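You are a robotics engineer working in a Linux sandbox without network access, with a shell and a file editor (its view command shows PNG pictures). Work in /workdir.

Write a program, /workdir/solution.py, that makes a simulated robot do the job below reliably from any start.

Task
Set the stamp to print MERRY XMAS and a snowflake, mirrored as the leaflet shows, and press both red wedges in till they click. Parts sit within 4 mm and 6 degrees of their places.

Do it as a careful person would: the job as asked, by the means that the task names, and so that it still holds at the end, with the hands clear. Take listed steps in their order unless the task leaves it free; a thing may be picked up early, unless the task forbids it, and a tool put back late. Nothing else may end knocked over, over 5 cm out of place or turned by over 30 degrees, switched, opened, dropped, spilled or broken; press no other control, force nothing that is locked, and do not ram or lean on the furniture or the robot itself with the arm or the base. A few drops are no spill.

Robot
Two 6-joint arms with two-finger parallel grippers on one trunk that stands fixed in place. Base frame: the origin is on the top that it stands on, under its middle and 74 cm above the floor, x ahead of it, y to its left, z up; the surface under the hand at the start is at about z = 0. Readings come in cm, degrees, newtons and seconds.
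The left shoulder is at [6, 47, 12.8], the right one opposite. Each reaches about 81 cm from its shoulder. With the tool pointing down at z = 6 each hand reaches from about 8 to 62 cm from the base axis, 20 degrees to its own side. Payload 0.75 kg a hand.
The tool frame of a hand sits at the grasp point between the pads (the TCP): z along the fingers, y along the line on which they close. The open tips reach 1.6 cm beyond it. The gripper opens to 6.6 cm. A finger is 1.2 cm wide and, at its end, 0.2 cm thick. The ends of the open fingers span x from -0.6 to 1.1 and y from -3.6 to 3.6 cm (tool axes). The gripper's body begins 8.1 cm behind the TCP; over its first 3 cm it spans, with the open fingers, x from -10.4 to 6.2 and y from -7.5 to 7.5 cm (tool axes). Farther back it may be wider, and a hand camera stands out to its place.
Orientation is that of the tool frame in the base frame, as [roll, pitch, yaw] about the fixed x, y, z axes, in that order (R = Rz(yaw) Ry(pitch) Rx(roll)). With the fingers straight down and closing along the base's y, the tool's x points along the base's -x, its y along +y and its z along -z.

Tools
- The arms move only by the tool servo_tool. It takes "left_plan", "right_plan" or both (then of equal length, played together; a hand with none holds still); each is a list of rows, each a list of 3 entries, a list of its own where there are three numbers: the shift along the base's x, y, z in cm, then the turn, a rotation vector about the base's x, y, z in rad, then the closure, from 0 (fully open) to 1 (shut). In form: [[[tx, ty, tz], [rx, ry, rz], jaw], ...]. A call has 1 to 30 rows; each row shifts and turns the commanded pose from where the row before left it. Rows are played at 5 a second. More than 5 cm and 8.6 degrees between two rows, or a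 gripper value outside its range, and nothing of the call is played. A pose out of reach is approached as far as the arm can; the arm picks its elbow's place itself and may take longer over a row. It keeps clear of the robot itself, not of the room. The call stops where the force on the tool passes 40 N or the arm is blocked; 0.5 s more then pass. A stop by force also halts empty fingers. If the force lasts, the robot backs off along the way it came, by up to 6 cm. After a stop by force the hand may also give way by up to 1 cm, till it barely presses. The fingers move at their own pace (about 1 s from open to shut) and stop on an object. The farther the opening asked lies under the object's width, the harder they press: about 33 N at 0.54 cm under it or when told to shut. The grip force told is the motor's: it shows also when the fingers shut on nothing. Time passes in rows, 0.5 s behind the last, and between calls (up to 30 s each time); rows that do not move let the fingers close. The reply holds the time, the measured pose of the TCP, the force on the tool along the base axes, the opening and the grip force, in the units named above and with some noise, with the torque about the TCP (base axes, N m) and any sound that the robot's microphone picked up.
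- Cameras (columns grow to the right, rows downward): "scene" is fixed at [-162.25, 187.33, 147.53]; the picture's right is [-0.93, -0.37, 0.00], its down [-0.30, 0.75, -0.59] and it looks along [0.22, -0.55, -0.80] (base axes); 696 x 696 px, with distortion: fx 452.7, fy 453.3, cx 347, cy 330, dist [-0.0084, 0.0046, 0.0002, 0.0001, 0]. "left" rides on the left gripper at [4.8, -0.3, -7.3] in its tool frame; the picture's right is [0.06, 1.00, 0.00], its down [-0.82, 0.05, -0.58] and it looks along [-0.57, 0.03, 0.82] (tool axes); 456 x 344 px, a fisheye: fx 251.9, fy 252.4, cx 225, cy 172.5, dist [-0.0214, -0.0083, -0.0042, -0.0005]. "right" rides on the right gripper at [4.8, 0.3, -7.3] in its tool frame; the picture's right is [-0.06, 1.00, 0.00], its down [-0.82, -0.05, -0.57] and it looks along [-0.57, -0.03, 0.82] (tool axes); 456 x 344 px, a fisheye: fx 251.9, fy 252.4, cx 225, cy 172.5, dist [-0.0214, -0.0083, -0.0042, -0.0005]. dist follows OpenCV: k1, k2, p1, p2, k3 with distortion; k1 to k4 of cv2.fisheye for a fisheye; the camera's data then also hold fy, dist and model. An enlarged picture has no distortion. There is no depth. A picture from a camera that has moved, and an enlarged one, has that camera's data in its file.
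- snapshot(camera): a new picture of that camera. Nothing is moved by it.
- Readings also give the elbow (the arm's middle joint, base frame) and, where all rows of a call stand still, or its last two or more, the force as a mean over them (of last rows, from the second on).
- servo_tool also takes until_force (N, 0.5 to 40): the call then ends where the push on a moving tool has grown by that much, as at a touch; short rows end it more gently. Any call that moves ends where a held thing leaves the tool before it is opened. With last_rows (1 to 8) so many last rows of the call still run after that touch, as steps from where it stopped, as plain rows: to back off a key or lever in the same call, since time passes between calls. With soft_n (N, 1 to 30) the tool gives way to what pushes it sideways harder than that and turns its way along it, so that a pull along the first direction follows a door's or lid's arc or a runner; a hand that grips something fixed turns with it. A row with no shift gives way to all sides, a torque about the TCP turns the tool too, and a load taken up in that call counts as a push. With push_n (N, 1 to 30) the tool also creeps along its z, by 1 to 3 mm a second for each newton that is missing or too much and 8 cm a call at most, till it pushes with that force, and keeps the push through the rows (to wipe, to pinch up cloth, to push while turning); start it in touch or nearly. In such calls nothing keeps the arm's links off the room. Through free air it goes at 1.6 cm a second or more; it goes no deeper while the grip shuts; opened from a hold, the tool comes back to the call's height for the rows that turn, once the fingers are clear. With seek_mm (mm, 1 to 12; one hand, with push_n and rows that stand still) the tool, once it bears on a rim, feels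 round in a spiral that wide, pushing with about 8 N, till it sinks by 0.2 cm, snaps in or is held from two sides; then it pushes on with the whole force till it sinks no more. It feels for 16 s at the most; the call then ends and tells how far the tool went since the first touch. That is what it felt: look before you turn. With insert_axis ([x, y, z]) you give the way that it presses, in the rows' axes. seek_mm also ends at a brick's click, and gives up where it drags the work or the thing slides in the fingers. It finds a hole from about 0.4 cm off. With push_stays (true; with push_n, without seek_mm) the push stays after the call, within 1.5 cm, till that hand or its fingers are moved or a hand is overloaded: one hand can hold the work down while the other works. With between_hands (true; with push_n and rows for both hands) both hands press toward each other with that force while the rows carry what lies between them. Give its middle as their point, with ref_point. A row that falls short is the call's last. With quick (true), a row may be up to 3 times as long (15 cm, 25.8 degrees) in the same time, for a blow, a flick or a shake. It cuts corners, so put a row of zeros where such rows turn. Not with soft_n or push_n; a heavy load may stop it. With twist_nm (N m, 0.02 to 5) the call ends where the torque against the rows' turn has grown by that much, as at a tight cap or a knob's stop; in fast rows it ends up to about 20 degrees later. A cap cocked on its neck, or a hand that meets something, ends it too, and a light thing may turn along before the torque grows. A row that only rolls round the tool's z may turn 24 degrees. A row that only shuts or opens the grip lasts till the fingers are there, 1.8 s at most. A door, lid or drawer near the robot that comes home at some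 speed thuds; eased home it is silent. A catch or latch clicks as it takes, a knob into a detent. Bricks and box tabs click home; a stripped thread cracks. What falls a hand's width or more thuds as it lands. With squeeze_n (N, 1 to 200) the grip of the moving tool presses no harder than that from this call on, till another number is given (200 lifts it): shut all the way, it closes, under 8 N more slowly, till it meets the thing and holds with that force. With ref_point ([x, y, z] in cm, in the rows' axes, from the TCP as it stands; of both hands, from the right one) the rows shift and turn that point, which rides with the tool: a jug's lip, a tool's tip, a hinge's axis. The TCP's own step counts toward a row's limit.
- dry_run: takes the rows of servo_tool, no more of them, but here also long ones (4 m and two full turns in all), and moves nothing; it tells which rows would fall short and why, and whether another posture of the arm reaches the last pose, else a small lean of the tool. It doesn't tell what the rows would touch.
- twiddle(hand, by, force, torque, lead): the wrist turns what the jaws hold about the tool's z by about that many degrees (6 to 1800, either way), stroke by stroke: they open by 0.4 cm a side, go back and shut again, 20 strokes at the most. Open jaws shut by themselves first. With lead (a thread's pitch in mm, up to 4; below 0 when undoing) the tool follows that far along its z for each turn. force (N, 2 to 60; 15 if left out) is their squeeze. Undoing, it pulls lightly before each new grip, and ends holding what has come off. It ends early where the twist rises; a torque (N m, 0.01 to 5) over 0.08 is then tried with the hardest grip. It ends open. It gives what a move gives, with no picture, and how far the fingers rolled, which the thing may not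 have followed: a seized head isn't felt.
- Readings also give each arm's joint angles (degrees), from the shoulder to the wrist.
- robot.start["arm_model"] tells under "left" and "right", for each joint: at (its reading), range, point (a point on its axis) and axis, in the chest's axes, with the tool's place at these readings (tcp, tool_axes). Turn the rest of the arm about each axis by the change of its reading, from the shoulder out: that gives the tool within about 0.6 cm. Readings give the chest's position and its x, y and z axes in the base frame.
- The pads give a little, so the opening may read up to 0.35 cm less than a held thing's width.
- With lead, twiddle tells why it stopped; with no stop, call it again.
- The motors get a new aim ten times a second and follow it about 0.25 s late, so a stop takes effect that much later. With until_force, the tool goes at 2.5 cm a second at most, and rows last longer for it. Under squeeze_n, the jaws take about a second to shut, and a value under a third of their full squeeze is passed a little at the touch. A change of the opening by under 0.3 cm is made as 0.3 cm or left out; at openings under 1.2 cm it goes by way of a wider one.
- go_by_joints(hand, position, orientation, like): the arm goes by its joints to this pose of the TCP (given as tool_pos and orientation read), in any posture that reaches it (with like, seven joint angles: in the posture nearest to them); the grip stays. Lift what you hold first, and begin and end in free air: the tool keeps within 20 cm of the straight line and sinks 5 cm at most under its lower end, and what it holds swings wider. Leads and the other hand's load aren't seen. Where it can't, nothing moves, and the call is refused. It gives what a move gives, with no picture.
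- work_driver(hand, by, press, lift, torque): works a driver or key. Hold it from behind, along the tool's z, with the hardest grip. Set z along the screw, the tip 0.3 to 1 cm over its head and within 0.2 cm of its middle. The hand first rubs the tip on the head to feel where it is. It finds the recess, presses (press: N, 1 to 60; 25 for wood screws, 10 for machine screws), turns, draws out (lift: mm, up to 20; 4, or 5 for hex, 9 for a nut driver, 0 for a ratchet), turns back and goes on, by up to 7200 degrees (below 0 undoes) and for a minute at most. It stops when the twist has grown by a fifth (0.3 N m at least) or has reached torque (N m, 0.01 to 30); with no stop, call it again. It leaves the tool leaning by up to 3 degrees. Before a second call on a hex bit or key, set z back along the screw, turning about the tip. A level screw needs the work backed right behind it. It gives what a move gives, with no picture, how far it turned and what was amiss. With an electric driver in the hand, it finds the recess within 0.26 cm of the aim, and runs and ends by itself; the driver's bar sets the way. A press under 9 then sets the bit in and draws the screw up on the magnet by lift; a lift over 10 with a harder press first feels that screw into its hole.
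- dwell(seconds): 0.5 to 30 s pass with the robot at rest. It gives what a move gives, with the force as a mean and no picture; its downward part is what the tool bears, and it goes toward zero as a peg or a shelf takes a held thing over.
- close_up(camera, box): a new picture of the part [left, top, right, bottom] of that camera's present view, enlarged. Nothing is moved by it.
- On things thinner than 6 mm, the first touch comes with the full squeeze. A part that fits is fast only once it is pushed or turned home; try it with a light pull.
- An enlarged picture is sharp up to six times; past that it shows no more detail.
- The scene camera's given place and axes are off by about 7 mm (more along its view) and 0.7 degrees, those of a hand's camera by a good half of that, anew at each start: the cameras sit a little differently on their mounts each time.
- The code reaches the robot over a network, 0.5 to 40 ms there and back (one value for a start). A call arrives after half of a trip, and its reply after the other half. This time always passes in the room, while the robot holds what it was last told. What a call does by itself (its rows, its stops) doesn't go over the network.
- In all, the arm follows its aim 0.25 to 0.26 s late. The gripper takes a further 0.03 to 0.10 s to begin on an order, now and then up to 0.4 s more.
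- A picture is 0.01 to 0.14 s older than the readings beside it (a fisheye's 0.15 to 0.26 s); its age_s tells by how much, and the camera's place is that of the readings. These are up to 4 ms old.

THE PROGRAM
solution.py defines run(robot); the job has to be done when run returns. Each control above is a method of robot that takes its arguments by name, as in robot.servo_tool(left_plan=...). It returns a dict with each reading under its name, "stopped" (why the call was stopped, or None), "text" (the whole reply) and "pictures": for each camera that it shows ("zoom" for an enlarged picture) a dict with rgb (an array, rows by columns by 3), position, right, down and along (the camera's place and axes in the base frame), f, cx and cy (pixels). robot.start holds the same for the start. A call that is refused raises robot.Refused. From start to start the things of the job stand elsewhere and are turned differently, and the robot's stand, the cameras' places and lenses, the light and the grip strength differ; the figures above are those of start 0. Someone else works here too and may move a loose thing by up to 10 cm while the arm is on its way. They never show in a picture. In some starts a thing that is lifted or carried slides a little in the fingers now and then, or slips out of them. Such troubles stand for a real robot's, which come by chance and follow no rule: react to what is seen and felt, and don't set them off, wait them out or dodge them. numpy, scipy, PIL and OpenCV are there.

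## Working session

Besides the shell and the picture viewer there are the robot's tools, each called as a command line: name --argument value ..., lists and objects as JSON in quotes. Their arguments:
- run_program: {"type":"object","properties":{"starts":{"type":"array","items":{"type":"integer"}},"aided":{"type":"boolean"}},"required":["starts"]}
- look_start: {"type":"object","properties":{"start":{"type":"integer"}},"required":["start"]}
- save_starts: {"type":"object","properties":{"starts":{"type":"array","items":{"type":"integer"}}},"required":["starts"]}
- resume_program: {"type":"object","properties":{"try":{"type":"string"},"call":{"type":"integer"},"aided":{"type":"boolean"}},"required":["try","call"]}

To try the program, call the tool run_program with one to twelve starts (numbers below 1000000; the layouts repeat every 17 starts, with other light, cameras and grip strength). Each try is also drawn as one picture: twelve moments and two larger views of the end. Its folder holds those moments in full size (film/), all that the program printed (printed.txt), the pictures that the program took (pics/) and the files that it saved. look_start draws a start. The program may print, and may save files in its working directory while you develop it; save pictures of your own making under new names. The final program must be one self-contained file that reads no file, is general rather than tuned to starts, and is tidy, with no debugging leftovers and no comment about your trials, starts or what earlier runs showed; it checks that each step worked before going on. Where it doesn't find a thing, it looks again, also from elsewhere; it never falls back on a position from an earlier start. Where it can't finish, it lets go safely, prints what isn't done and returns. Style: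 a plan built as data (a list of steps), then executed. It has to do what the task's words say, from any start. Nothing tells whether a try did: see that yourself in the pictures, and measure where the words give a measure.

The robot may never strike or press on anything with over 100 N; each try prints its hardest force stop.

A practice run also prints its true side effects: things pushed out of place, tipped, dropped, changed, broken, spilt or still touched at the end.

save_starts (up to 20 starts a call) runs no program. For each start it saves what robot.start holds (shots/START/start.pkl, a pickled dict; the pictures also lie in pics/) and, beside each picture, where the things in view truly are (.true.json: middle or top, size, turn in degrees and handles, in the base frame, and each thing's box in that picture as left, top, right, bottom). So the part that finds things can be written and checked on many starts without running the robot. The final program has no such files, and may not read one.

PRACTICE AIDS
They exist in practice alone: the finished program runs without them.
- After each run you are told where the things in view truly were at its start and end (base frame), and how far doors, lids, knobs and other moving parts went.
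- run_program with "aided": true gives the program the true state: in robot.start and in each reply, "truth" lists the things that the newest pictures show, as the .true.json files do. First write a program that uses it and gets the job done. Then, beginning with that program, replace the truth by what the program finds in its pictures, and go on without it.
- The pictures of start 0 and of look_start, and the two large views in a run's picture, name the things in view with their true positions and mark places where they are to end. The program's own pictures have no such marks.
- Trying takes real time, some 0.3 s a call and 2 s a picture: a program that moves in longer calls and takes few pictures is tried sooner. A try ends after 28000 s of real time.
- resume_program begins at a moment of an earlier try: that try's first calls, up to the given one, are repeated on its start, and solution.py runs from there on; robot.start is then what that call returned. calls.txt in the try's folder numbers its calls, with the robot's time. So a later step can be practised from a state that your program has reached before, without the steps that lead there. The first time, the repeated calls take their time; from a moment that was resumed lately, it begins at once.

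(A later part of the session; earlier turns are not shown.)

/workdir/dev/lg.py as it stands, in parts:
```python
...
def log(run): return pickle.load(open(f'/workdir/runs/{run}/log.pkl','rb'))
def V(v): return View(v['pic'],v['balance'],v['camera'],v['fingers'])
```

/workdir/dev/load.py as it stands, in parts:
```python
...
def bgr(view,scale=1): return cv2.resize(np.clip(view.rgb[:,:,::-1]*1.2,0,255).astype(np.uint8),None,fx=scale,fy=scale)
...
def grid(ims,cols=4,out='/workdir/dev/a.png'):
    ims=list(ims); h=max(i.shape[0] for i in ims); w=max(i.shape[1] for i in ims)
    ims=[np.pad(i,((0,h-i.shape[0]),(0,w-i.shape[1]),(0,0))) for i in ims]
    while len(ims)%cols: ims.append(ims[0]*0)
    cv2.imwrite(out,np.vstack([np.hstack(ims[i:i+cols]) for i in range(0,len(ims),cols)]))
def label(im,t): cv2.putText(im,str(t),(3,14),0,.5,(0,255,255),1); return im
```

```bash
cd /workdir && cat src/70_hand.py dev/e2.py dev/dbg.py dev/build.sh dev/lg.py dev/load.py
```

```text
# ---------------------------------------------------------------- taking and setting down

class Hand:
    IN_HAND = (0.25, 0.1, 0.2, 0.02, 0.08, 0.02)     # slack of a fit: a part between the pads

    def __init__(self, arm, mover, scout):
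        self.arm, self.mover, self.scout = arm, mover, scout
        self.part, self.grip = None, None

    def relocate(self, part):
        view = self.arm.zoom(part.centre, 3)
        fit = fit_pose(view, part.pose, part.edges, level_slack(part.pose), (0.25, *FINE))
        print("  loc", round(fit.support, 2), fit.found, gap_between(part.pose, fit.pose)[:3])
        if fit.support < 0.5:
            raise Trouble("a part is not where it was")
        part.pose = fit.pose

    def take(self, part, grip):
        if not self.mover.go(raised(part.pose @ grip, CARRY)):
            raise Trouble("there is no way to a part")
        self.arm.grip(width_in(grip, part) + SPARE)
        self.relocate(part)
        self.arm.move(raised(part.pose @ grip, 1.7), within=0.15)
        self.relocate(part)
        self.arm.move(part.pose @ grip, within=0.1)
        self.relocate(part)
        print("  at", gap_between(self.arm.pose, part.pose @ grip))
        self.arm.grip(0)
        print("  grip", self.arm.width, self.arm.reply["right_grasp_force"])
        self.part, self.grip = part, inv(part.pose) @ self.arm.pose
        self.scout.loose.remove(part)
        self.arm.move(raised(self.arm.pose, CARRY), within=1)

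    def refit_held(self, view):
        fit = fit_pose(view, self.arm.pose @ inv(self.grip), self.part.edges, self.IN_HAND, (0.25, *FINE))
        if fit.support < 0.45:
            raise Trouble("a part has slipped")
        change = move_of(self.grip @ inv(self.arm.pose) @ fit.pose)
        self.part.pose, self.grip = fit.pose, inv(fit.pose) @ self.arm.pose
        return fit, change

    def set_down(self, pose):
        if not self.mover.go(raised(pose @ self.grip, CARRY)):
            raise Trouble("there is no way to a free place")
        print("  held", self.refit_held(self.arm.zoom(apply(self.arm.pose, PINCH), 3))[1])
        self.arm.move(raised(pose @ self.grip, 0.9), within=0.2)
        self.arm.move(raised(pose @ self.grip, 0.05), within=0.1, rounds=2)
        self.arm.grip(width_in(self.grip, self.part) + SPARE)
        self.part.pose = pose
        self.scout.loose.append(self.part)
        self.part = None
        self.arm.move(raised(self.arm.pose, CARRY), within=1)

    def look_at_holder(self):
        view = self.arm.zoom(apply(self.arm.pose, (2.4, 0, 2.5)), 5)
        held, change = self.refit_held(view)
        fit = self.scout.refit_holder(view, [self.part.corners(0.15)])
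        place = inv(self.scout.holder) @ self.part.pose
        print("  see", round(held.support, 2), held.found, "ch", change[:3], np.degrees(change[3:]).round(1), "| H", round(fit.support, 2), fit.found, fit.spread[:3].round(3), "| at", place[:3, 3], np.degrees(move_of(place)[3:]).round(1), "F", self.arm.reply["right_ft_force"])
        return place

    def bring(self, place, within, rounds=4):
        """Brings the held part to a pose in the holder's frame, by sight."""
        for _ in range(rounds):
            self.arm.move(self.scout.holder @ place @ self.grip, within=1, rounds=1)
            gap = gap_between(self.look_at_holder(), place)
            if np.all(abs(gap[:3]) < within) and norm(gap[3:]) < 0.03:
                return

    def insert(self, slot):
        wedge = self.part.sign == WEDGE
        back = shift(-0.3 if wedge else -0.4, 0, 0) @ slot
        if not self.mover.go(self.scout.holder @ raised(back, CARRY - FLOOR) @ self.grip):
            raise Trouble("there is no way to the holder")
        self.look_at_holder()
        self.bring(raised(back, 2.9), (0.15, 0.15, 0.3))
        self.bring(raised(back, 1.3), (0.2, 0.07, 0.15))
        if wedge:
            self.bring(raised(slot, 1.25), (0.06, 0.06, 0.15))
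            for z in (0.8, 0.4, 0.0, -0.4):
                self.bring(raised(slot, z), (0.2, 0.2, 0.2), rounds=1)
                print(self.arm.reply["text"][-200:])
        else:
            self.bring(raised(back, 0.2), (0.25, 0.1, 0.12))
            self.bring(raised(shift(0.05, 0, 0) @ slot, 0.1), (0.1, 0.1, 0.12))
        self.arm.grip(2.7)
        self.part.pose = slot
        self.scout.placed.append(self.part)
        self.part = None
        self.arm.move(raised(self.arm.pose, CARRY), within=1)


def setup(robot):
    arm = Arm(robot); mover = Mover(arm); sc = Scout(arm, mover)
    if robot.start['left_tool_pos'][1] < 20: robot.servo_tool(left_plan=[[[0,3,0.3],[0,0,0],0]]*14)
    mover.leaflet = find_leaflet(arm.view_of(robot.start['pictures']['right']))
    sc.search_holder(LOOSE); sc.calibrate(); mover.margin = 1.2
    mover.look_at((42,-25,0),30,0,6); mover.leaflet = find_leaflet(arm.snapshot())
    sc.survey(); print([p.sign for p in sc.loose])
    return arm, mover, sc, Hand(arm, mover, sc), Grips(mover, sc)
def dev_run(robot):
    arm, mover, sc, hand, grips = setup(robot)
    for i, sign in enumerate([*"MERRY", WEDGE]):
        slot = shift(3.98-1.6*i if i<5 else -3.95, 2.2, FLOOR)
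        part = [p for p in sc.loose if p.sign == sign][0]
        for _ in range(4):
            if not part.known_top: sc.find_ribs(part)
            print(sign, TRUTH['n'], part.centre, tilt_of(part.pose))
            if tilt_of(part.pose) < 20:
                g = grips.for_slot(part, slot)
                if g:
                    part.pose = g[0].pose; hand.take(part, g[1]); hand.insert(slot); break
                m = grips.for_moving(part, lambda p: grips.for_slot(p, slot))
            else:
                m = grips.for_turning(part) or grips.for_moving(part, grips.for_turning)
            print('  move to', m[1][:3,3], tilt_of(m[1]))
            hand.take(part, m[0]); hand.set_down(m[1])
            if sign == WEDGE: part.known_top = False
    mover.look_at(sc.holder[:3,3], 20); arm.zoom(sc.holder[:3,3], 8)
    pickle.dump((arm.offsets, arm.mount, sc.holder), open('state.pkl','wb'))


# ======== dev harness
import pickle, time
np.set_printoptions(precision=2, suppress=True, linewidth=200)
LOG = dict(views=[], drives=[], calls=[])
TRUTH = {}
class Proxy:
    def __init__(s, robot):
        s.r = robot; s.start = robot.start; s.Refused = robot.Refused; s.n = 0; s.note(robot.start)
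    def note(s, rep):
        if rep.get('truth'): TRUTH['now'] = rep['truth']; TRUTH.setdefault('first', rep['truth'])
        if 'time_s' in rep: TRUTH['t'] = rep['time_s']
    def __getattr__(s, name):
        def call(**k):
            rep = getattr(s.r, name)(**k); s.n += 1; TRUTH['n'] = s.n; s.note(rep)
            LOG['calls'].append((s.n, name, k, {a: b for a, b in rep.items() if a != 'pictures'}))
            return rep
        return call
_view_of = Arm.view_of
def view_of(s, pic):
    v = _view_of(s, pic)
    import traceback
    who = [f.name for f in traceback.extract_stack()[-6:-2]]
    LOG['views'].append(dict(n=TRUTH.get('n'), pic=pic, balance=s.balance, camera=v.camera, fingers=v.fingers, pose=s.pose, joints=s.joints, width=s.width, truth=TRUTH.get('now'), who=who))
    return v
Arm.view_of = view_of
_drive = Arm.drive
def drive(s, target, *a, **k):
    q0, play = s.joints, s.play; r = _drive(s, target, *a, **k)
    LOG['drives'].append((TRUTH.get('n'), q0, target, s.joints, play, gap_between(s.forward(s.joints), s.forward(target)), k, r))
    return r
Arm.drive = drive
def truth_of(name): return [t for t in TRUTH['now'] if name in t['name']]
def run(robot):
    try: dev_run(Proxy(robot))
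    finally:
        print('time', TRUTH.get('t'), 'calls', TRUTH.get('n'), 'pics', len(LOG['views']), 'cpu', round(time.process_time()))
        pickle.dump(LOG, open('log.pkl', 'wb'))
#!/bin/bash
# build.sh [exp.py] : dev build;  build.sh final : clean build
cd /workdir
cat src/*.py > main.py
if [ "$1" = final ]; then cp main.py solution.py
elif [ -n "$1" ]; then cat main.py dev/dbg.py $1 > solution.py
else (cat main.py; echo; echo "dev_run = run"; cat dev/dbg.py) > solution.py; fi
python3 -m py_compile solution.py && wc -l main.py
from load import *
from functools import partial
def log(run): return pickle.load(open(f'/workdir/runs/{run}/log.pkl','rb'))
def V(v): return View(v['pic'],v['balance'],v['camera'],v['fingers'])
import glob,sys,pickle,json,time
sys.path.insert(0,'/workdir/dev')
_src=''.join(open(f).read() for f in sorted(glob.glob('/workdir/src/*.py')))
open('/workdir/main.py','w').write(_src)
exec(compile(_src,'/workdir/main.py','exec'))
np.set_printoptions(precision=2,suppress=True,linewidth=200)
def bgr(view,scale=1): return cv2.resize(np.clip(view.rgb[:,:,::-1]*1.2,0,255).astype(np.uint8),None,fx=scale,fy=scale)
def draw(view,pose,edges_from,reach=0.05,scale=1,im=None,solids=()):
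    im=bgr(view,scale) if im is None else im
    edges=edges_from(apply(inv(pose),view.eye)); edges=edges[view.shows(apply(pose,edges[:,:3]),solids)]
    if not len(edges): return im
    f,n,g=find_edges(view,pose,edges,reach); u=view.project(apply(pose,edges[:,:3]))
    for a,b,ok in zip(u,f,g):
        if abs(a).max()<3000: cv2.circle(im,tuple(np.round((a+.5)*scale-.5).astype(int).tolist()),1,(0,255,0) if ok and norm(a-b)<1.5 else (0,255,255) if ok else (255,0,255),-1)
    return im
def draw_fingers(view,im,scale=1):
    for c in view.fingers: cv2.polylines(im,[cv2.convexHull(np.int32(view.project(c)*scale))],True,(255,128,0))
    return im
def grid(ims,cols=4,out='/workdir/dev/a.png'):
    ims=list(ims); h=max(i.shape[0] for i in ims); w=max(i.shape[1] for i in ims)
    ims=[np.pad(i,((0,h-i.shape[0]),(0,w-i.shape[1]),(0,0))) for i in ims]
    while len(ims)%cols: ims.append(ims[0]*0)
    cv2.imwrite(out,np.vstack([np.hstack(ims[i:i+cols]) for i in range(0,len(ims),cols)]))
def label(im,t): cv2.putText(im,str(t),(3,14),0,.5,(0,255,255),1); return im
```

```bash
cd /workdir && ls runs/013_start1 && cat runs/013_start1/printed.txt | cut -c1-220 && tail -20 runs/013_start1/calls.txt
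```

```text
calls.txt
film
film.png
log.pkl
pics
printed.txt
solution.py
state.pkl
cal [0.02 0.03 0.04 0.03 0.02 0.12 0.06 0.05]
['E', 'X', 'R', 'M', 'A', '*', 'wedge', 'Y', 'wedge', 'S', 'M', 'R']
M 63 [ 24.42 -34.43   1.25] 0.0
  loc 0.88 103 [-0.07 -0.05 -0.03]
  loc 0.88 100 [ 0.02 -0.01 -0.02]
  loc 0.9 99 [-0.03 -0.   -0.01]
  at [-0.03  0.02  0.05  0.    0.    0.01]
  grip 1.89 32.4
  see 0.91 89 ch [ 0.02 -0.05 -0.1 ] [ 0.4  0.8 -0. ] | H 0.84 105 [0.03 0.01 0.02] | at [3.77 1.96 3.54] [0.2 2.2 0.4] F [-3.7, -3.3, 0.1]
  see 0.91 89 ch [ 0.01 -0.   -0.03] [0.1 0.2 0.1] | H 0.81 90 [0.05 0.01 0.02] | at [3.53 2.27 3.11] [0.2 0.6 0.4] F [4.8, 3.1, -0.7]
  see 0.91 89 ch [ 0.    0.   -0.01] [0.1 0.  0.1] | H 0.82 93 [0.25 0.01 0.02] | at [3.44 2.18 3.37] [0.  0.4 0. ] F [3.6, 1.5, -1.5]
  see 0.91 89 ch [-0.  0.  0.] [ 0.1 -0.   0.1] | H 0.84 82 [0.25 0.01 0.02] | at [3.53 2.26 2.46] [ 0.5 -0.6  0.2] F [1.2, 1.3, 1.3]
  see 0.91 89 ch [ 0.  0. -0.] [0.1 0.  0. ] | H 0.82 76 [0.25 0.01 0.02] | at [3.58 2.18 1.79] [-0.1  0.   0.3] F [-3.8, -3.7, 0.2]
  see 0.86 84 ch [ 0.02 -0.01 -0.03] [-0.1 -0.  -0.1] | H 0.9 70 [0.25 0.01 0.01] | at [3.67 2.24 0.86] [-0.3 -0.1  0.2] F [0.9, 0.2, 1.4]
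  see 0.87 85 ch [ 0.02  0.01 -0.03] [ 0.1  0.  -0.1] | H 0.88 69 [0.25 0.01 0.01] | at [3.99 2.17 0.57] [0.  0.1 0.1] F [-3.9, -2.1, 0.8]
  see 0.91 89 ch [-0.01  0.    0.01] [ 0.1 -0.   0. ] | H 0.87 68 [0.25 0.01 0.01] | at [4.   2.18 0.64] [0.1 0.2 0.2] F [-1.7, -0.8, -2.0]
E 94 [ 31.63 -13.52   1.25] 0.0
  loc 0.96 113 [-0.2   0.01 -0.02]
  loc 0.94 120 [ 0.01 -0.05 -0.03]
  loc 1.0 127 [ 0.02  0.01 -0.03]
  at [ 0.06  0.02 -0.04  0.    0.   -0.01]
  grip 1.89 33.5
  see 0.99 126 ch [-0.01  0.   -0.1 ] [ 0.  -0.5  0.6] | H 0.92 142 [0.01 0.01 0.01] | at [1.95 2.49 3.81] [ 0.2 -0.1  0.6] F [3.6, 2.3, 1.0]
  see 0.99 126 ch [-0.   -0.   -0.01] [-0.  -0.   0.2] | H 0.94 149 [0.01 0.01 0.01] | at [1.9  2.21 3.5 ] [-0.4 -0.5  0.3] F [1.3, 0.7, 0.8]
  see 0.89 113 ch [0.07 0.   0.03] [ 0.  -1.4  0. ] | H 0.91 137 [0.01 0.01 0.01] | at [2.19 2.09 2.16] [-0.1 -1.8 -0.2] F [0.3, 1.7, 1.5]
  see 0.94 118 ch [-0.02 -0.01 -0.  ] [-0.1  0.4 -0. ] | H 0.92 136 [0.01 0.01 0.01] | at [1.89 2.1  1.86] [-0.5  0.  -0.3] F [-4.7, -2.1, -0.3]
  see 0.88 111 ch [ 0.03 -0.    0.01] [-0.  -0.6  0. ] | H 0.89 131 [0.01 0.01 0.01] | at [2.06 2.24 1.91] [-0.4 -0.6 -0.4] F [-3.3, -1.9, -0.2]
  see 0.74 93 ch [-0.06  0.   -0.04] [0.  0.9 0.1] | H 0.89 118 [0.01 0.01 0.01] | at [1.96 2.17 0.83] [-0.3  0.1 -0.3] F [0.4, 1.3, 1.7]
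  see 0.71 90 ch [-0.02  0.   -0.01] [0.  0.3 0. ] | H 0.92 102 [0.01 0.01 0.01] | at [2.3  2.17 0.59] [0.  0.4 0.3] F [-4.7, -2.8, -0.3]
  see 0.73 93 ch [-0.  0. -0.] [0.  0.1 0. ] | H 0.89 99 [0.01 0.01 0.01] | at [2.32 2.22 0.61] [0.2 0.5 0.2] F [-3.6, -2.5, -0.6]
  see 0.72 92 ch [0. 0. 0.] [ 0.  0. -0.] | H 0.9 100 [0.01 0.01 0.01] | at [2.33 2.23 0.64] [0.  0.4 0.4] F [-3.1, -1.3, -1.3]
  see 0.72 92 ch [-0.  0.  0.] [0.  0.1 0. ] | H 0.91 104 [0.01 0.01 0.01] | at [2.33 2.25 0.66] [0.2 0.4 0.1] F [-2.8, -0.5, -1.2]
R 130 [ 23.39 -23.77   1.25] 0.0
  loc 0.86 114 [-0.02 -0.12 -0.03]
  loc 0.92 121 [-0.03 -0.   -0.04]
  loc 0.89 116 [-0.01  0.01 -0.03]
  at [ 0.05  0.04  0.03 -0.    0.    0.01]
  grip 1.89 33.1
  see 0.98 98 ch [ 0.02 -0.01 -0.12] [ 0.5  1.5 -0.7] | H 0.88 175 [0.01 0.01 0.02] | at [0.57 2.43 3.77] [-1.5  3.2 -0.5] F [-2.3, -1.4, 1.3]
  see 0.98 98 ch [ 0.01  0.   -0.03] [-0.   0.1 -0.2] | H 0.88 172 [0.01 0.01 0.02] | at [0.12 2.11 3.15] [-0.2  0.4 -0.4] F [3.6, 4.5, 0.9]
  see 0.92 92 ch [ 0.   -0.   -0.01] [-0.   0.1  0. ] | H 0.88 171 [0.01 0.01 0.02] | at [0.36 2.22 3.48] [-0.4  0.1 -0.3] F [-0.7, -0.9, -3.4]
  see 0.97 97 ch [-0. -0.  0.] [-0.1 -0.   0. ] | H 0.9 138 [0.01 0.01 0.02] | at [0.56 2.28 2.51] [-0.  -0.7 -0.2] F [0.1, -0.1, 1.4]
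  see 0.89 89 ch [ 0.   -0.   -0.01] [-0.1  0.   0. ] | H 0.9 131 [0.01 0.01 0.02] | at [0.44 2.19 1.84] [-0.4 -0.4 -0.1] F [1.1, 1.2, 2.1]
  see 0.92 92 ch [ 0.01  0.01 -0.  ] [ 0.2 -0.2  0. ] | H 0.9 113 [0.01 0.01 0.01] | at [0.38 2.16 0.72] [-0.2 -0.4 -0.1] F [-0.4, 0.0, 1.3]
  see 0.89 89 ch [-0.    0.    0.01] [ 0.1 -0.1  0.1] | H 0.9 103 [0.01 0.01 0.02] | at [0.65 2.15 0.62] [-0.3 -0.2 -0. ] F [-4.1, -1.8, 0.5]
  see 0.89 89 ch [ 0.    0.01 -0.  ] [ 0.2 -0.   0.1] | H 0.91 94 [0.01 0.01 0.01] | at [0.88 2.16 0.65] [-0.  -0.1  0.3] F [-4.2, -3.0, -0.9]
R 164 [27.06 -2.72  1.25] 0.0
  loc 0.75 100 [-0.08 -0.08 -0.02]
  loc 0.82 107 [-0.03 -0.03 -0.03]
  loc 0.9 118 [-0.   -0.02 -0.02]
  at [-0.01 -0.    0.01 -0.   -0.01  0.01]
  grip 1.89 33.3
  see 0.94 92 ch [ 0.05 -0.02 -0.13] [ 0.6  1.3 -0.7] | H 0.95 175 [0.01 0.01 0.02] | at [-1.3   2.21  4.25] [ 0.9  1.4 -0. ] F [0.6, 0.6, 2.1]
  see 0.92 90 ch [ 0.01 -0.   -0.03] [-0.1  0.2 -0.2] | H 0.9 163 [0.01 0.01 0.02] | at [-1.22  2.2   3.64] [-0.1 -0.1 -0.2] F [1.1, 0.1, 1.4]
  see 0.97 96 ch [ 0.   -0.01  0.  ] [-0.2 -0.1 -0.2] | H 0.92 146 [0.01 0.01 0.02] | at [-1.25  2.18  1.89] [-0.3 -0.2 -0.3] F [0.2, 0.2, 2.7]
  see 0.91 90 ch [ 0.02  0.   -0.04] [0.  0.  0.1] | H 0.94 132 [0.01 0.01 0.02] | at [-1.23  2.2   0.73] [-0.3 -0.1 -0.2] F [0.7, 0.1, 1.8]
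  see 0.97 95 ch [-0.    0.02  0.01] [ 0.4 -0.1 -0. ] | H 0.94 132 [0.01 0.01 0.01] | at [-0.96  2.17  0.6 ] [0.3 0.  0.4] F [-4.1, -1.7, 0.0]
  see 0.91 89 ch [-0.  0. -0.] [0.  0.  0.1] | H 0.93 135 [0.01 0.01 0.01] | at [-0.7   2.17  0.68] [-0.   0.1  0.1] F [-3.7, -2.0, 0.2]
Y 194 [ 28.46 -54.62   1.25] 0.0
  loc 0.98 96 [-0.02  0.02 -0.04]
  loc 0.99 95 [ 0.09  0.01 -0.02]
  loc 0.93 88 [-0.08  0.03 -0.04]
  at [-0.16  0.06  0.   -0.01  0.    0.  ]
  grip 1.89 33.3
  see 0.91 73 ch [ 0.02 -0.14 -0.11] [0.3 0.7 0. ] | H 0.91 141 [0.01 0.01 0.02] | at [-2.84  1.6   3.89] [-2.   2.1  0.5] F [-3.0, -2.5, -0.9]
  see 0.9 71 ch [ 0.02 -0.   -0.06] [0.1 0.4 0.1] | H 0.87 132 [0.01 0.01 0.02] | at [-2.69  2.25  3.27] [ 0.1  0.8 -0.1] F [3.1, 1.9, -1.5]
  see 0.94 74 ch [ 0.01  0.01 -0.02] [0.2 0.1 0.1] | H 0.87 124 [0.01 0.01 0.02] | at [-2.79  2.29  2.17] [ 0.8 -0.2  0.1] F [0.8, 1.1, 1.9]
  see 0.98 78 ch [ 0.    0.01 -0.01] [0.2 0.  0.1] | H 0.86 107 [0.01 0.01 0.03] | at [-2.92  2.15  1.73] [0.1 0.4 0.2] F [-2.8, -3.3, -0.4]
  see 0.95 75 ch [ 0.01  0.   -0.02] [0.2 0.1 0.1] | H 0.87 124 [0.01 0.01 0.02] | at [-2.66  2.29  1.92] [0.5 0.1 0.3] F [2.4, 1.4, -1.3]
  see 0.95 75 ch [ 0.    0.   -0.01] [0.1 0.1 0.1] | H 0.87 122 [0.01 0.01 0.02] | at [-2.73  2.22  1.93] [0.4 0.4 0.4] F [1.0, 0.4, -2.0]
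  see 0.74 59 ch [ 0.09  0.01 -0.02] [ 0.1 -1.7  0. ] | H 0.81 95 [0.01 0.02 0.03] | at [-2.98  2.21  1.04] [ 0.8 -0.9  0.1] F [-0.3, 0.8, 4.3]
  see 0.7 57 ch [ 0.04 -0.   -0.03] [-0.  -0.6 -0. ] | H 0.8 91 [0.01 0.02 0.03] | at [-2.92  2.2   0.55] [-0.5 -0.6  0.3] F [-3.1, -2.9, -0.8]
  see 0.75 61 ch [ 0.01  0.01 -0.  ] [ 0.1 -0.1  0. ] | H 0.82 96 [0.01 0.02 0.03] | at [-2.88  2.2   0.8 ] [-0.2 -0.2  0.3] F [-1.5, 0.0, -0.7]
  see 0.96 76 ch [-0.11 -0.01  0.02] [-0.2  2.5  0.1] | H 0.87 115 [0.01 0.01 0.02] | at [-2.43  2.2   0.82] [ 0.3  2.4 -0.1] F [-4.2, -2.8, 0.7]
  see 0.85 67 ch [-0. -0.  0.] [-0.1  0.  -0. ] | H 0.87 112 [0.01 0.01 0.02] | at [-2.31  2.19  0.48] [-0.3  0.5  0.1] F [3.5, 3.1, -2.0]
  see 0.81 65 ch [ 0.01 -0.02 -0.02] [-0.3  0.2 -0.1] | H 0.86 111 [0.01 0.01 0.02] | at [-2.32  2.2   0.61] [-0.2  0.1 -0.3] F [4.2, 4.2, -1.7]
  ribs [0.01 0.06 0.   0.  ] [ 0.24 -0.97  0.  ]
wedge 238 [ 17.56 -33.82   0.68] 89.99942204742936
  move to [ 17.76 -24.03   0.68] 89.99942204742936
  loc 1.0 72 [0.06 0.01 0.  ]
  loc 1.0 72 [-0.05 -0.03 -0.01]
  loc 1.0 72 [0.01 0.01 0.02]
  at [ 0.07  0.04  0.06 -0.    0.   -0.  ]
  grip 1.89 32.8
  held [-0.03 -0.16  0.01 -0.    0.01  0.  ]
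  ribs [0.   0.03 0.   0.  ] [ 0.25 -0.97 -0.  ]
wedge 261 [ 18.14 -25.09   0.68] 90.00156202164183
  move to [ 17.96 -24.83   0.09] 10.00156202164175
  loc 0.9 65 [-0.08 -0.05 -0.02]
  loc 0.85 61 [ 0.01  0.02 -0.01]
  loc 0.81 58 [-0.01  0.01 -0.01]
  at [-0.18 -0.08 -0.08 -0.01  0.01  0.  ]
  grip 1.89 33.1
  held [-0.08  0.16  0.05 -0.01 -0.01 -0.  ]
  ribs [0.03 0.   0.   0.  ] [-0. -0.  1.]
wedge 288 [ 17.95 -24.78   0.99] 0.0010321081712788486
  loc 0.89 64 [0.04 0.01 0.  ]
  loc 1.0 72 [-0.02 -0.05  0.01]
  loc 1.0 72 [ 0.03  0.04 -0.01]
  at [ 0.01  0.04 -0.08 -0.   -0.   -0.01]
  grip 1.89 32.9
  see 0.7 37 ch [-0.11 -0.04 -0.06] [ 0.1 -1.6  0.3] | H 0.85 108 [0.01 0.01 0.03] | at [-4.39  2.    4.07] [-1.6 -2.   0.5] F [-3.8, -3.0, -0.8]
  see 0.74 40 ch [0.   0.02 0.01] [-0.  -0.8  0.1] | H 0.78 98 [0.01 0.01 0.03] | at [-4.15  2.16  3.45] [-0.2 -0.9 -0. ] F [-3.5, -2.8, -0.3]
  see 0.81 44 ch [-0.02  0.    0.03] [ 0.1  0.4 -0.1] | H 0.82 84 [0.01 0.02 0.04] | at [-4.19  2.35  2.03] [ 0.1 -0.1 -0. ] F [0.6, 0.6, 1.1]
  see 0.85 46 ch [-0.    0.    0.01] [ 0.2 -0.1 -0. ] | H 0.82 84 [0.01 0.02 0.04] | at [-4.16  2.26  2.  ] [ 0.1 -0.3  0.1] F [1.7, 1.4, 0.6]
  see 0.72 38 ch [ 0.05  0.04 -0.03] [ 0.3 -1.2 -0.3] | H 0.84 85 [0.01 0.02 0.04] | at [-4.1   2.08  1.58] [-0.5 -1.3  0.1] F [-3.0, -3.1, 1.0]
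  see 0.89 33 ch [-0.03  0.01 -0.  ] [0.1 1.4 0.3] | H 0.8 90 [0.01 0.02 0.03] | at [-3.97  2.29  1.9 ] [0.3 1.3 0.2] F [-3.6, -3.5, -0.4]
  see 1.0 36 ch [ 0.05  0.03 -0.11] [ 0.1  0.5 -0.1] | H 0.83 91 [0.01 0.02 0.04] | at [-3.88  2.22  1.49] [-0.3  0.6 -0.3] F [2.5, 1.6, -2.0]
  see 1.0 36 ch [ 0.01 -0.   -0.08] [-0.1  2.1  0.4] | H 0.78 90 [0.01 0.02 0.04] | at [-3.92  2.25  2.01] [0.4 2.2 0.1] F [3.4, 3.7, -0.8]
  see 1.0 36 ch [ 0.04  0.   -0.04] [ 0.1 -0.9 -0.2] | H 0.84 92 [0.01 0.02 0.03] | at [-3.92  2.2   1.37] [ 0.  -0.9 -0.2] F [4.2, 3.3, -1.0]

right_elbow: [15.29, -37.8, 40.5]
right joints allow a turn about the tool's z of: [130.0, -220.0]
chest position: [-0.01, -0.02, 12.8]
chest axes: [[1.0, 0.0, 0.0], [0.0, 1.0, 0.0], [0.0, 0.0, 1.0]]
  see 1.0 37 ch [0.01 0.   0.04] [-0.1 -1.1 -0.1] | H 0.85 92 [0.01 0.02 0.04] | at [-3.9   2.24  1.32] [ 0.  -2.  -0.3] F [-2.0, -3.1, 0.9]
ight_elbow: [15.31, -37.81, 40.41]
right joints allow a turn about the tool's z of: [130.0, -220.0]
chest position: [-0.01, -0.02, 12.8]
chest axes: [[1.0, 0.0, 0.0], [0.0, 1.0, 0.0], [0.0, 0.0, 1.0]]
  see 0.89 34 ch [ 0.02 -0.01 -0.06] [-0.   0.  -0.1] | H 0.86 88 [0.01 0.02 0.04] | at [-3.96  2.22  0.7 ] [-0.2 -0.1  0. ] F [-4.8, -3.1, 2.1]
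right_elbow: [15.89, -37.39, 40.1]
right joints allow a turn about the tool's z of: [130.0, -210.0]
chest position: [-0.01, -0.02, 12.8]
chest axes: [[1.0, 0.0, 0.0], [0.0, 1.0, 0.0], [0.0, 0.0, 1.0]]
  see 0.89 33 ch [-0.01  0.01 -0.03] [ 0.   0.7 -0.1] | H 0.86 88 [0.01 0.02 0.04] | at [-3.94  2.24  0.63] [-0.1  0.6 -0. ] F [-3.2, -1.3, 16.5]
15.89, -37.39, 40.1]
right joints allow a turn about the tool's z of: [130.0, -210.0]
chest position: [-0.01, -0.02, 12.8]
chest axes: [[1.0, 0.0, 0.0002], [0.0, 1.0, -0.0001], [-0.0002, 0.0001, 1.0]]
time 360.9 calls 328 pics 108 cpu 12
309 344.4 s close_up
310 345.9 s servo_tool
311 345.9 s close_up
312 347.5 s servo_tool
313 347.5 s close_up
314 349.0 s servo_tool
315 349.0 s close_up
316 350.6 s servo_tool
317 350.6 s close_up
318 352.1 s servo_tool
319 352.1 s close_up
320 353.7 s servo_tool
321 353.7 s close_up
322 355.2 s servo_tool
323 355.2 s close_up
324 356.4 s servo_tool
325 358.1 s servo_tool
326 358.1 s dry_run
327 360.9 s servo_tool
328 360.9 s close_up
```

View /workdir/start0/pics/000_right.png

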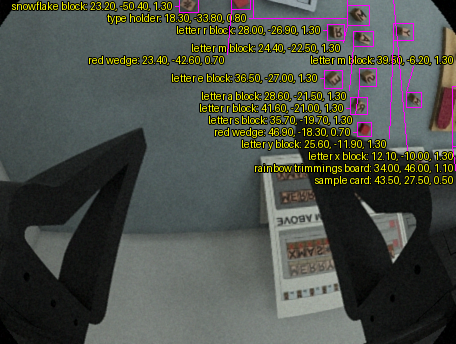

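View /workdir/dev/layouts.png

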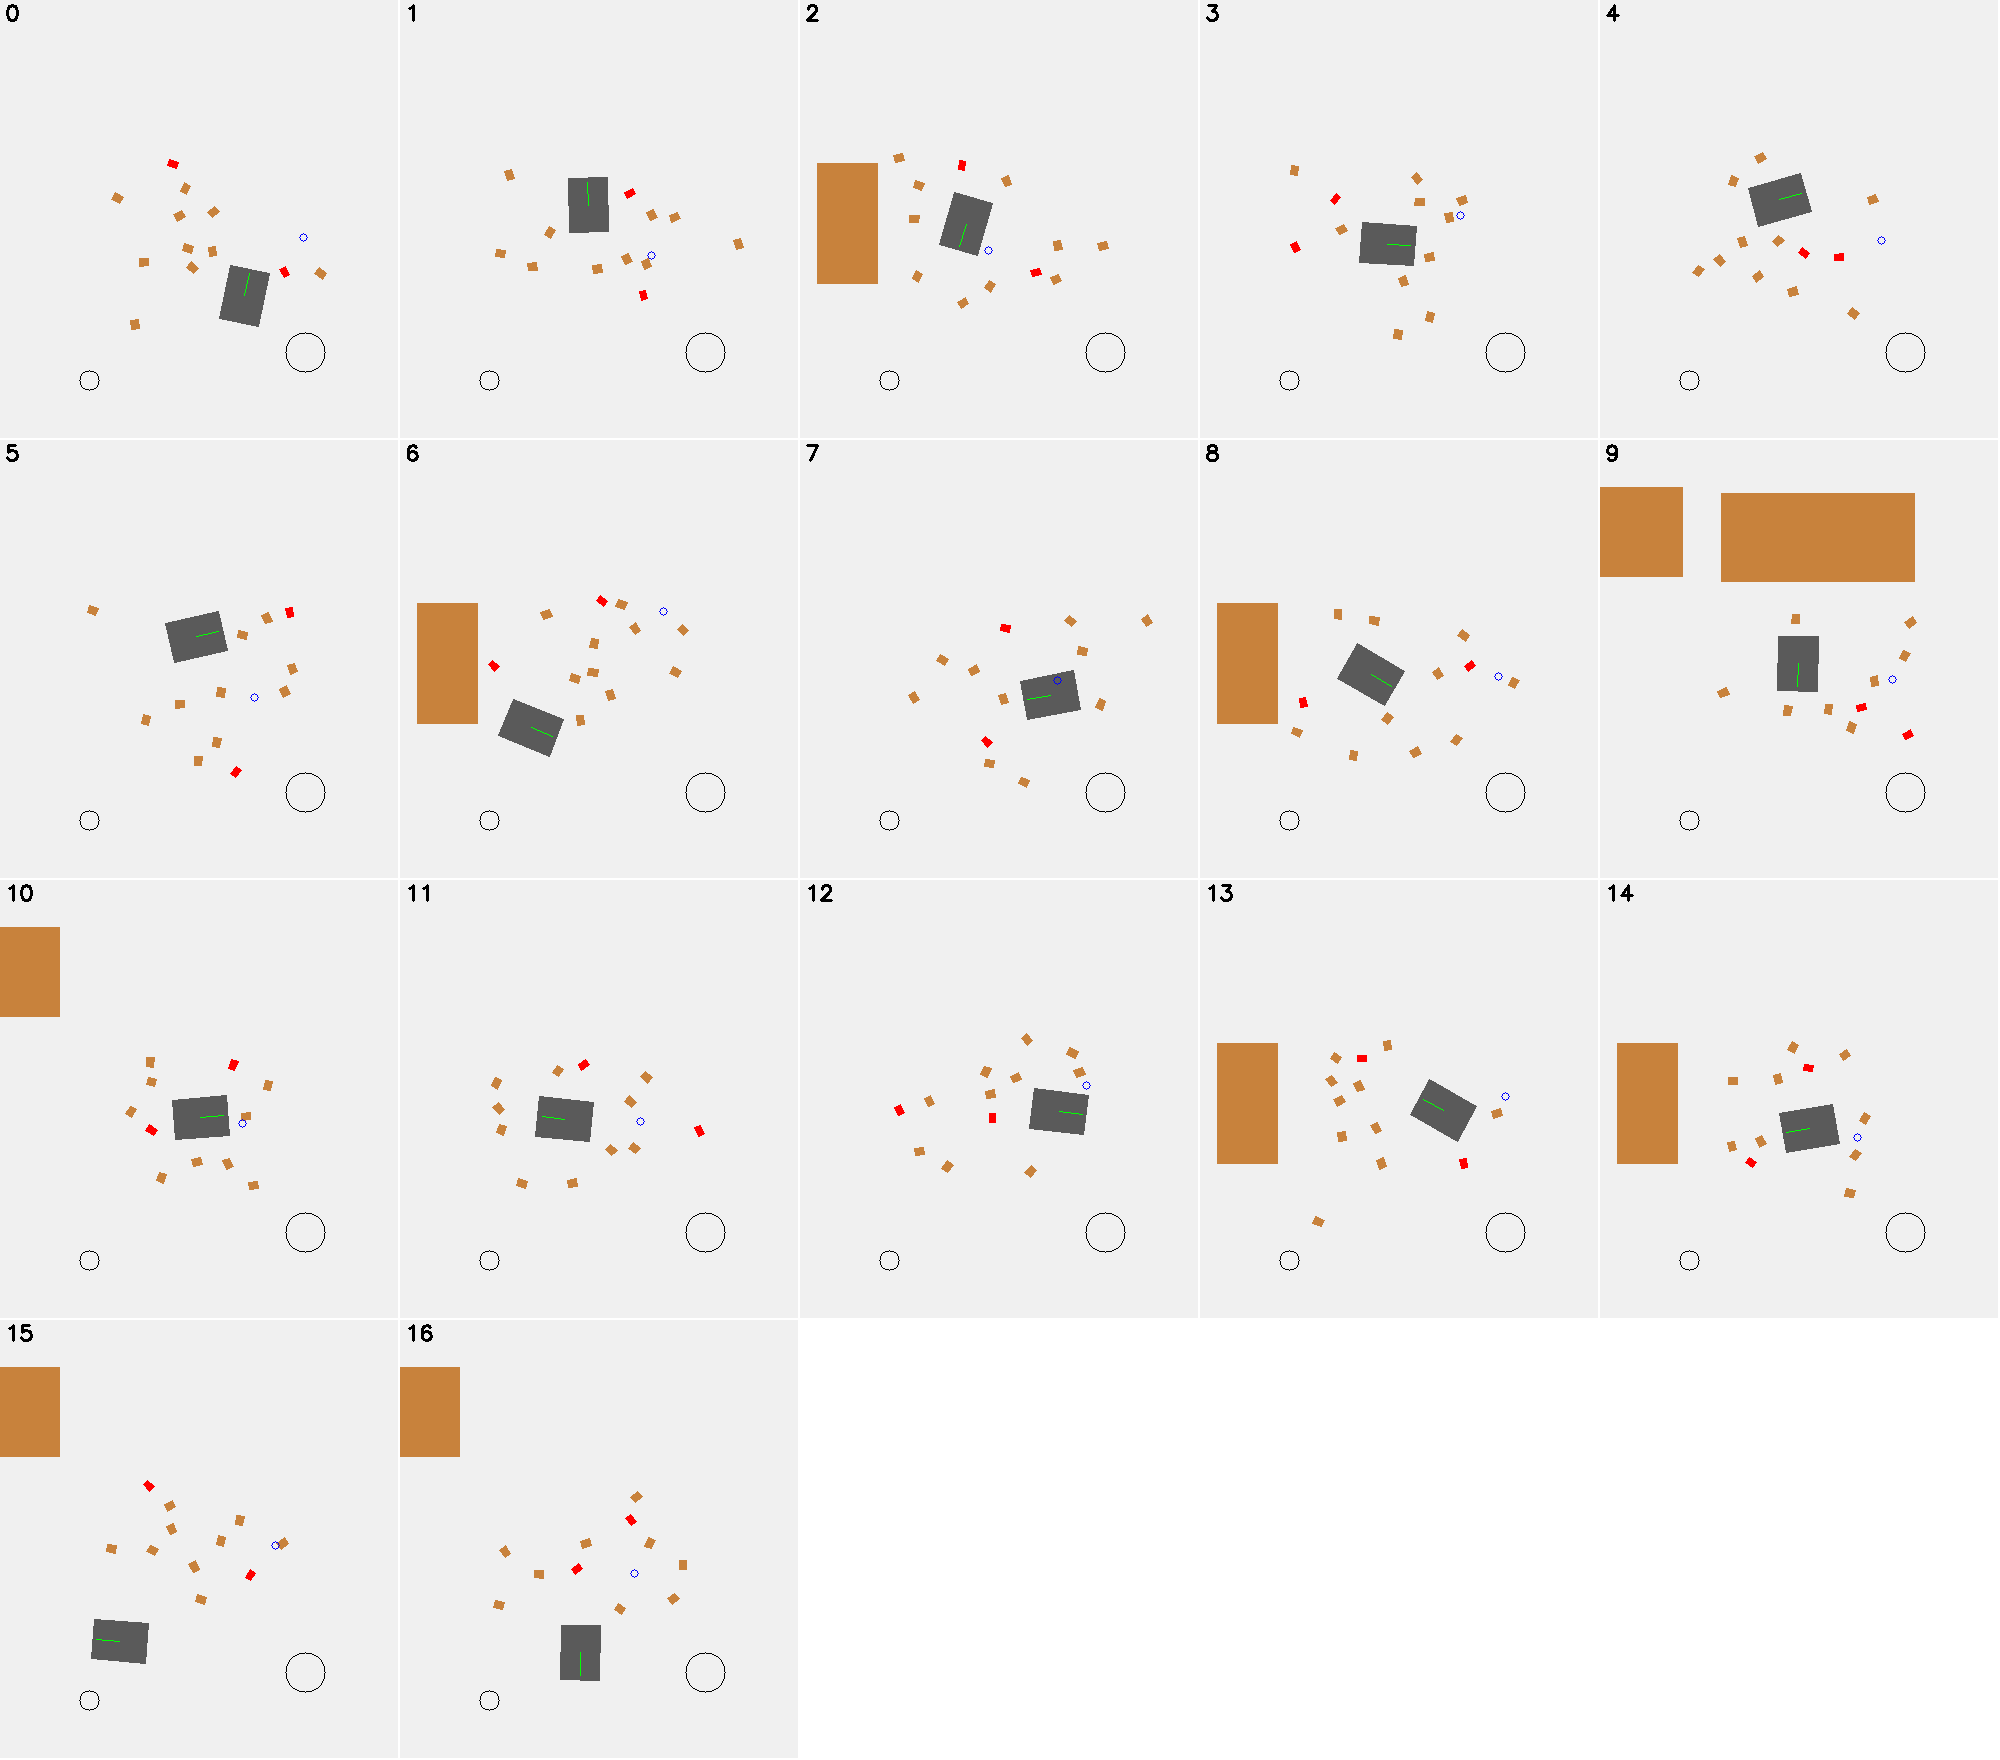

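```bash
cd /workdir && ls runs/013_start1/pics | tail -8; ls runs; cat dev/mont.py; cd dev; python3 - <<'E'
from lg import *
L=log('013_start1')
ims=[label(bgr(V(v)),v['n']) for v in L['views'][-12:]]
grid(ims,4)
for c in L['calls'][-8:]:
    if c[1]=='servo_tool': print(c[0],c[3].keys()); print(c[3]['text'])
E
```

```text
356_zoom.json
356_zoom.png
358_zoom.json
358_zoom.png
360_zoom.json
360_zoom.png
365_zoom.json
365_zoom.png
002_start1
003_start1
004_start1
005_start1
006_start1
007_start1
008_start10
008_start14
009_start1
009_start6
010_start1
010_start6
011_start1
012_start1
012_start22
013_start1
import cv2,numpy as np,sys,glob
def mont(files,out='dev/a.png',cols=3,size=600,rot=True):
    ims=[]
    for f in files:
        i=cv2.imread(f) if isinstance(f,str) else f
        if rot: i=cv2.rotate(i,cv2.ROTATE_180)
        s=size/max(i.shape[:2]); i=cv2.resize(i,None,fx=s,fy=s,interpolation=cv2.INTER_CUBIC if s>1 else cv2.INTER_AREA)
        o=np.zeros((size,size,3),np.uint8); o[:i.shape[0],:i.shape[1]]=i[:size,:size]
        if isinstance(f,str): cv2.putText(o,f.split('/')[-1][:-4],(3,14),0,.5,(0,255,255),1)
        ims.append(o)
    while len(ims)%cols: ims.append(ims[0]*0)
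    cv2.imwrite(out,np.vstack([np.hstack(ims[i:i+cols]) for i in range(0,len(ims),cols)]))
if __name__=='__main__':
    mont(sys.argv[3:],cols=int(sys.argv[1]),size=int(sys.argv[2]))
322 dict_keys(['stopped', 'text', 'time_s', 'left_tool_pos', 'left_orientation', 'left_ft_force', 'left_mean force', 'left_moment', 'left_grip_width', 'left_grasp_force', 'left_joint angles', 'left_elbow', 'right_tool_pos', 'right_orientation', 'right_ft_force', 'right_mean force', 'right_moment', 'right_grip_width', 'right_grasp_force', 'right_joint angles', 'right_elbow', "right joints allow a turn about the tool's z of", 'chest position', 'chest axes', 'truth'])
time_s: 355.2
left_tool_pos: [39.53, 47.08, 23.87]
left_orientation: [180.0, -1.2, 179.9]
left_ft_force: [0.7, 0.5, 0.3]
left_mean force: [-0.28, 0.14, 0.06]
left_moment: [0.0, -0.01, -0.02]
left_grip_width: 6.59
left_grasp_force: 0.1
left_joint angles: [-0.1, -3.8, 0.0, 92.4, 0.0, 92.6, -0.3]
left_elbow: [10.0, 47.0, 43.1]
right_tool_pos: [33.9, -18.78, 4.01]
right_orientation: [177.1, -0.7, 179.2]
right_ft_force: [-3.2, -1.3, 16.5]
right_mean force: [-4.03, -2.15, 15.21]
right_moment: [-0.23, 0.24, 0.01]
right_grip_width: 1.89
right_grasp_force: 32.9
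right_joint angles: [44.0, 15.7, 0.0, 106.9, 3.2, 56.0, 43.0]
right_elbow: [15.89, -37.39, 40.1]
right joints allow a turn about the tool's z of: [130.0, -210.0]
chest position: [-0.01, -0.02, 12.8]
chest axes: [[1.0, 0.0, 0.0002], [0.0, 1.0, -0.0001], [-0.0002, 0.0001, 1.0]]
324 dict_keys(['stopped', 'text', 'time_s', 'left_tool_pos', 'left_orientation', 'left_ft_force', 'left_mean force', 'left_moment', 'left_grip_width', 'left_grasp_force', 'left_joint angles', 'left_elbow', 'right_tool_pos', 'right_orientation', 'right_ft_force', 'right_mean force', 'right_moment', 'right_grip_width', 'right_grasp_force', 'right_joint angles', 'right_elbow', "right joints allow a turn about the tool's z of", 'chest position', 'chest axes', 'truth'])
time_s: 356.4
left_tool_pos: [39.53, 47.08, 23.87]
left_orientation: [180.0, -1.2, 179.9]
left_ft_force: [0.0, -0.8, 0.0]
left_mean force: [-0.07, -0.12, 0.19]
left_moment: [-0.02, 0.01, -0.01]
left_grip_width: 6.59
left_grasp_force: 0.0
left_joint angles: [-0.1, -3.8, 0.0, 92.4, 0.0, 92.6, -0.3]
left_elbow: [10.0, 47.0, 43.1]
right_tool_pos: [33.97, -18.89, 3.35]
right_orientation: [177.1, -0.7, 179.1]
right_ft_force: [0.4, 1.4, 1.0]
right_mean force: [-0.7, 0.34, 4.23]
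right_moment: [0.0, 0.06, -0.06]
right_grip_width: 2.69
right_grasp_force: 0.0
right_joint angles: [43.8, 16.3, 0.0, 107.3, 3.2, 55.0, 43.0]
right_elbow: [16.19, -37.18, 39.9]
right joints allow a turn about the tool's z of: [130.0, -210.0]
chest position: [-0.01, -0.02, 12.8]
chest axes: [[1.0, 0.0, 0.0], [0.0, 1.0, 0.0], [0.0, 0.0, 1.0]]
325 dict_keys(['stopped', 'text', 'time_s', 'left_tool_pos', 'left_orientation', 'left_ft_force', 'left_mean force', 'left_moment', 'left_grip_width', 'left_grasp_force', 'left_joint angles', 'left_elbow', 'right_tool_pos', 'right_orientation', 'right_ft_force', 'right_mean force', 'right_moment', 'right_grip_width', 'right_grasp_force', 'right_joint angles', 'right_elbow', "right joints allow a turn about the tool's z of", 'chest position', 'chest axes', 'truth'])
time_s: 358.1
left_tool_pos: [39.53, 47.08, 23.87]
left_orientation: [180.0, -1.2, 179.9]
left_ft_force: [-0.4, -0.4, -0.5]
left_mean force: [-0.18, -0.01, -0.23]
left_moment: [-0.03, 0.0, 0.01]
left_grip_width: 6.59
left_grasp_force: 0.2
left_joint angles: [-0.1, -3.8, 0.0, 92.4, 0.0, 92.6, -0.3]
left_elbow: [10.0, 47.0, 43.1]
right_tool_pos: [33.69, -19.09, 7.03]
right_orientation: [178.3, -2.1, 179.5]
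right_ft_force: [-0.1, 0.5, -2.1]
right_mean force: [0.03, 0.12, -2.42]
right_moment: [0.06, 0.0, -0.07]
right_grip_width: 2.69
right_grasp_force: 0.0
right_joint angles: [43.8, 13.3, 0.0, 103.8, 3.1, 63.2, 43.0]
right_elbow: [15.2, -38.22, 40.6]
right joints allow a turn about the tool's z of: [130.0, -210.0]
chest position: [-0.01, -0.02, 12.8]
chest axes: [[1.0, 0.0, 0.0], [0.0, 1.0, 0.0], [0.0, 0.0, 1.0]]
327 dict_keys(['stopped', 'text', 'time_s', 'left_tool_pos', 'left_orientation', 'left_ft_force', 'left_mean force', 'left_moment', 'left_grip_width', 'left_grasp_force', 'left_joint angles', 'left_elbow', 'right_tool_pos', 'right_orientation', 'right_ft_force', 'right_mean force', 'right_moment', 'right_grip_width', 'right_grasp_force', 'right_joint angles', 'right_elbow', "right joints allow a turn about the tool's z of", 'chest position', 'chest axes', 'truth'])
time_s: 360.9
left_tool_pos: [39.53, 47.08, 23.87]
left_orientation: [180.0, -1.2, 179.9]
left_ft_force: [0.2, -0.3, 0.7]
left_mean force: [-0.07, 0.08, -0.07]
left_moment: [-0.03, -0.06, 0.03]
left_grip_width: 6.59
left_grasp_force: 0.2
left_joint angles: [-0.1, -3.8, 0.0, 92.4, 0.0, 92.6, -0.3]
left_elbow: [10.0, 47.0, 43.1]
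right_tool_pos: [39.51, -19.6, 11.67]
right_orientation: [176.2, -15.6, -141.1]
right_ft_force: [-4.3, -4.3, -0.9]
right_mean force: [-4.64, -3.21, -0.96]
right_moment: [0.03, -0.02, -0.06]
right_grip_width: 2.69
right_grasp_force: 0.0
right_joint angles: [37.7, 27.7, 0.0, 73.3, 3.5, 94.6, -0.9]
right_elbow: [21.2, -35.2, 36.59]
right joints allow a turn about the tool's z of: [170.0, -170.0]
chest position: [-0.01, -0.02, 12.8]
chest axes: [[1.0, 0.0, 0.0], [0.0, 1.0, 0.0], [0.0, 0.0, 1.0]]
```

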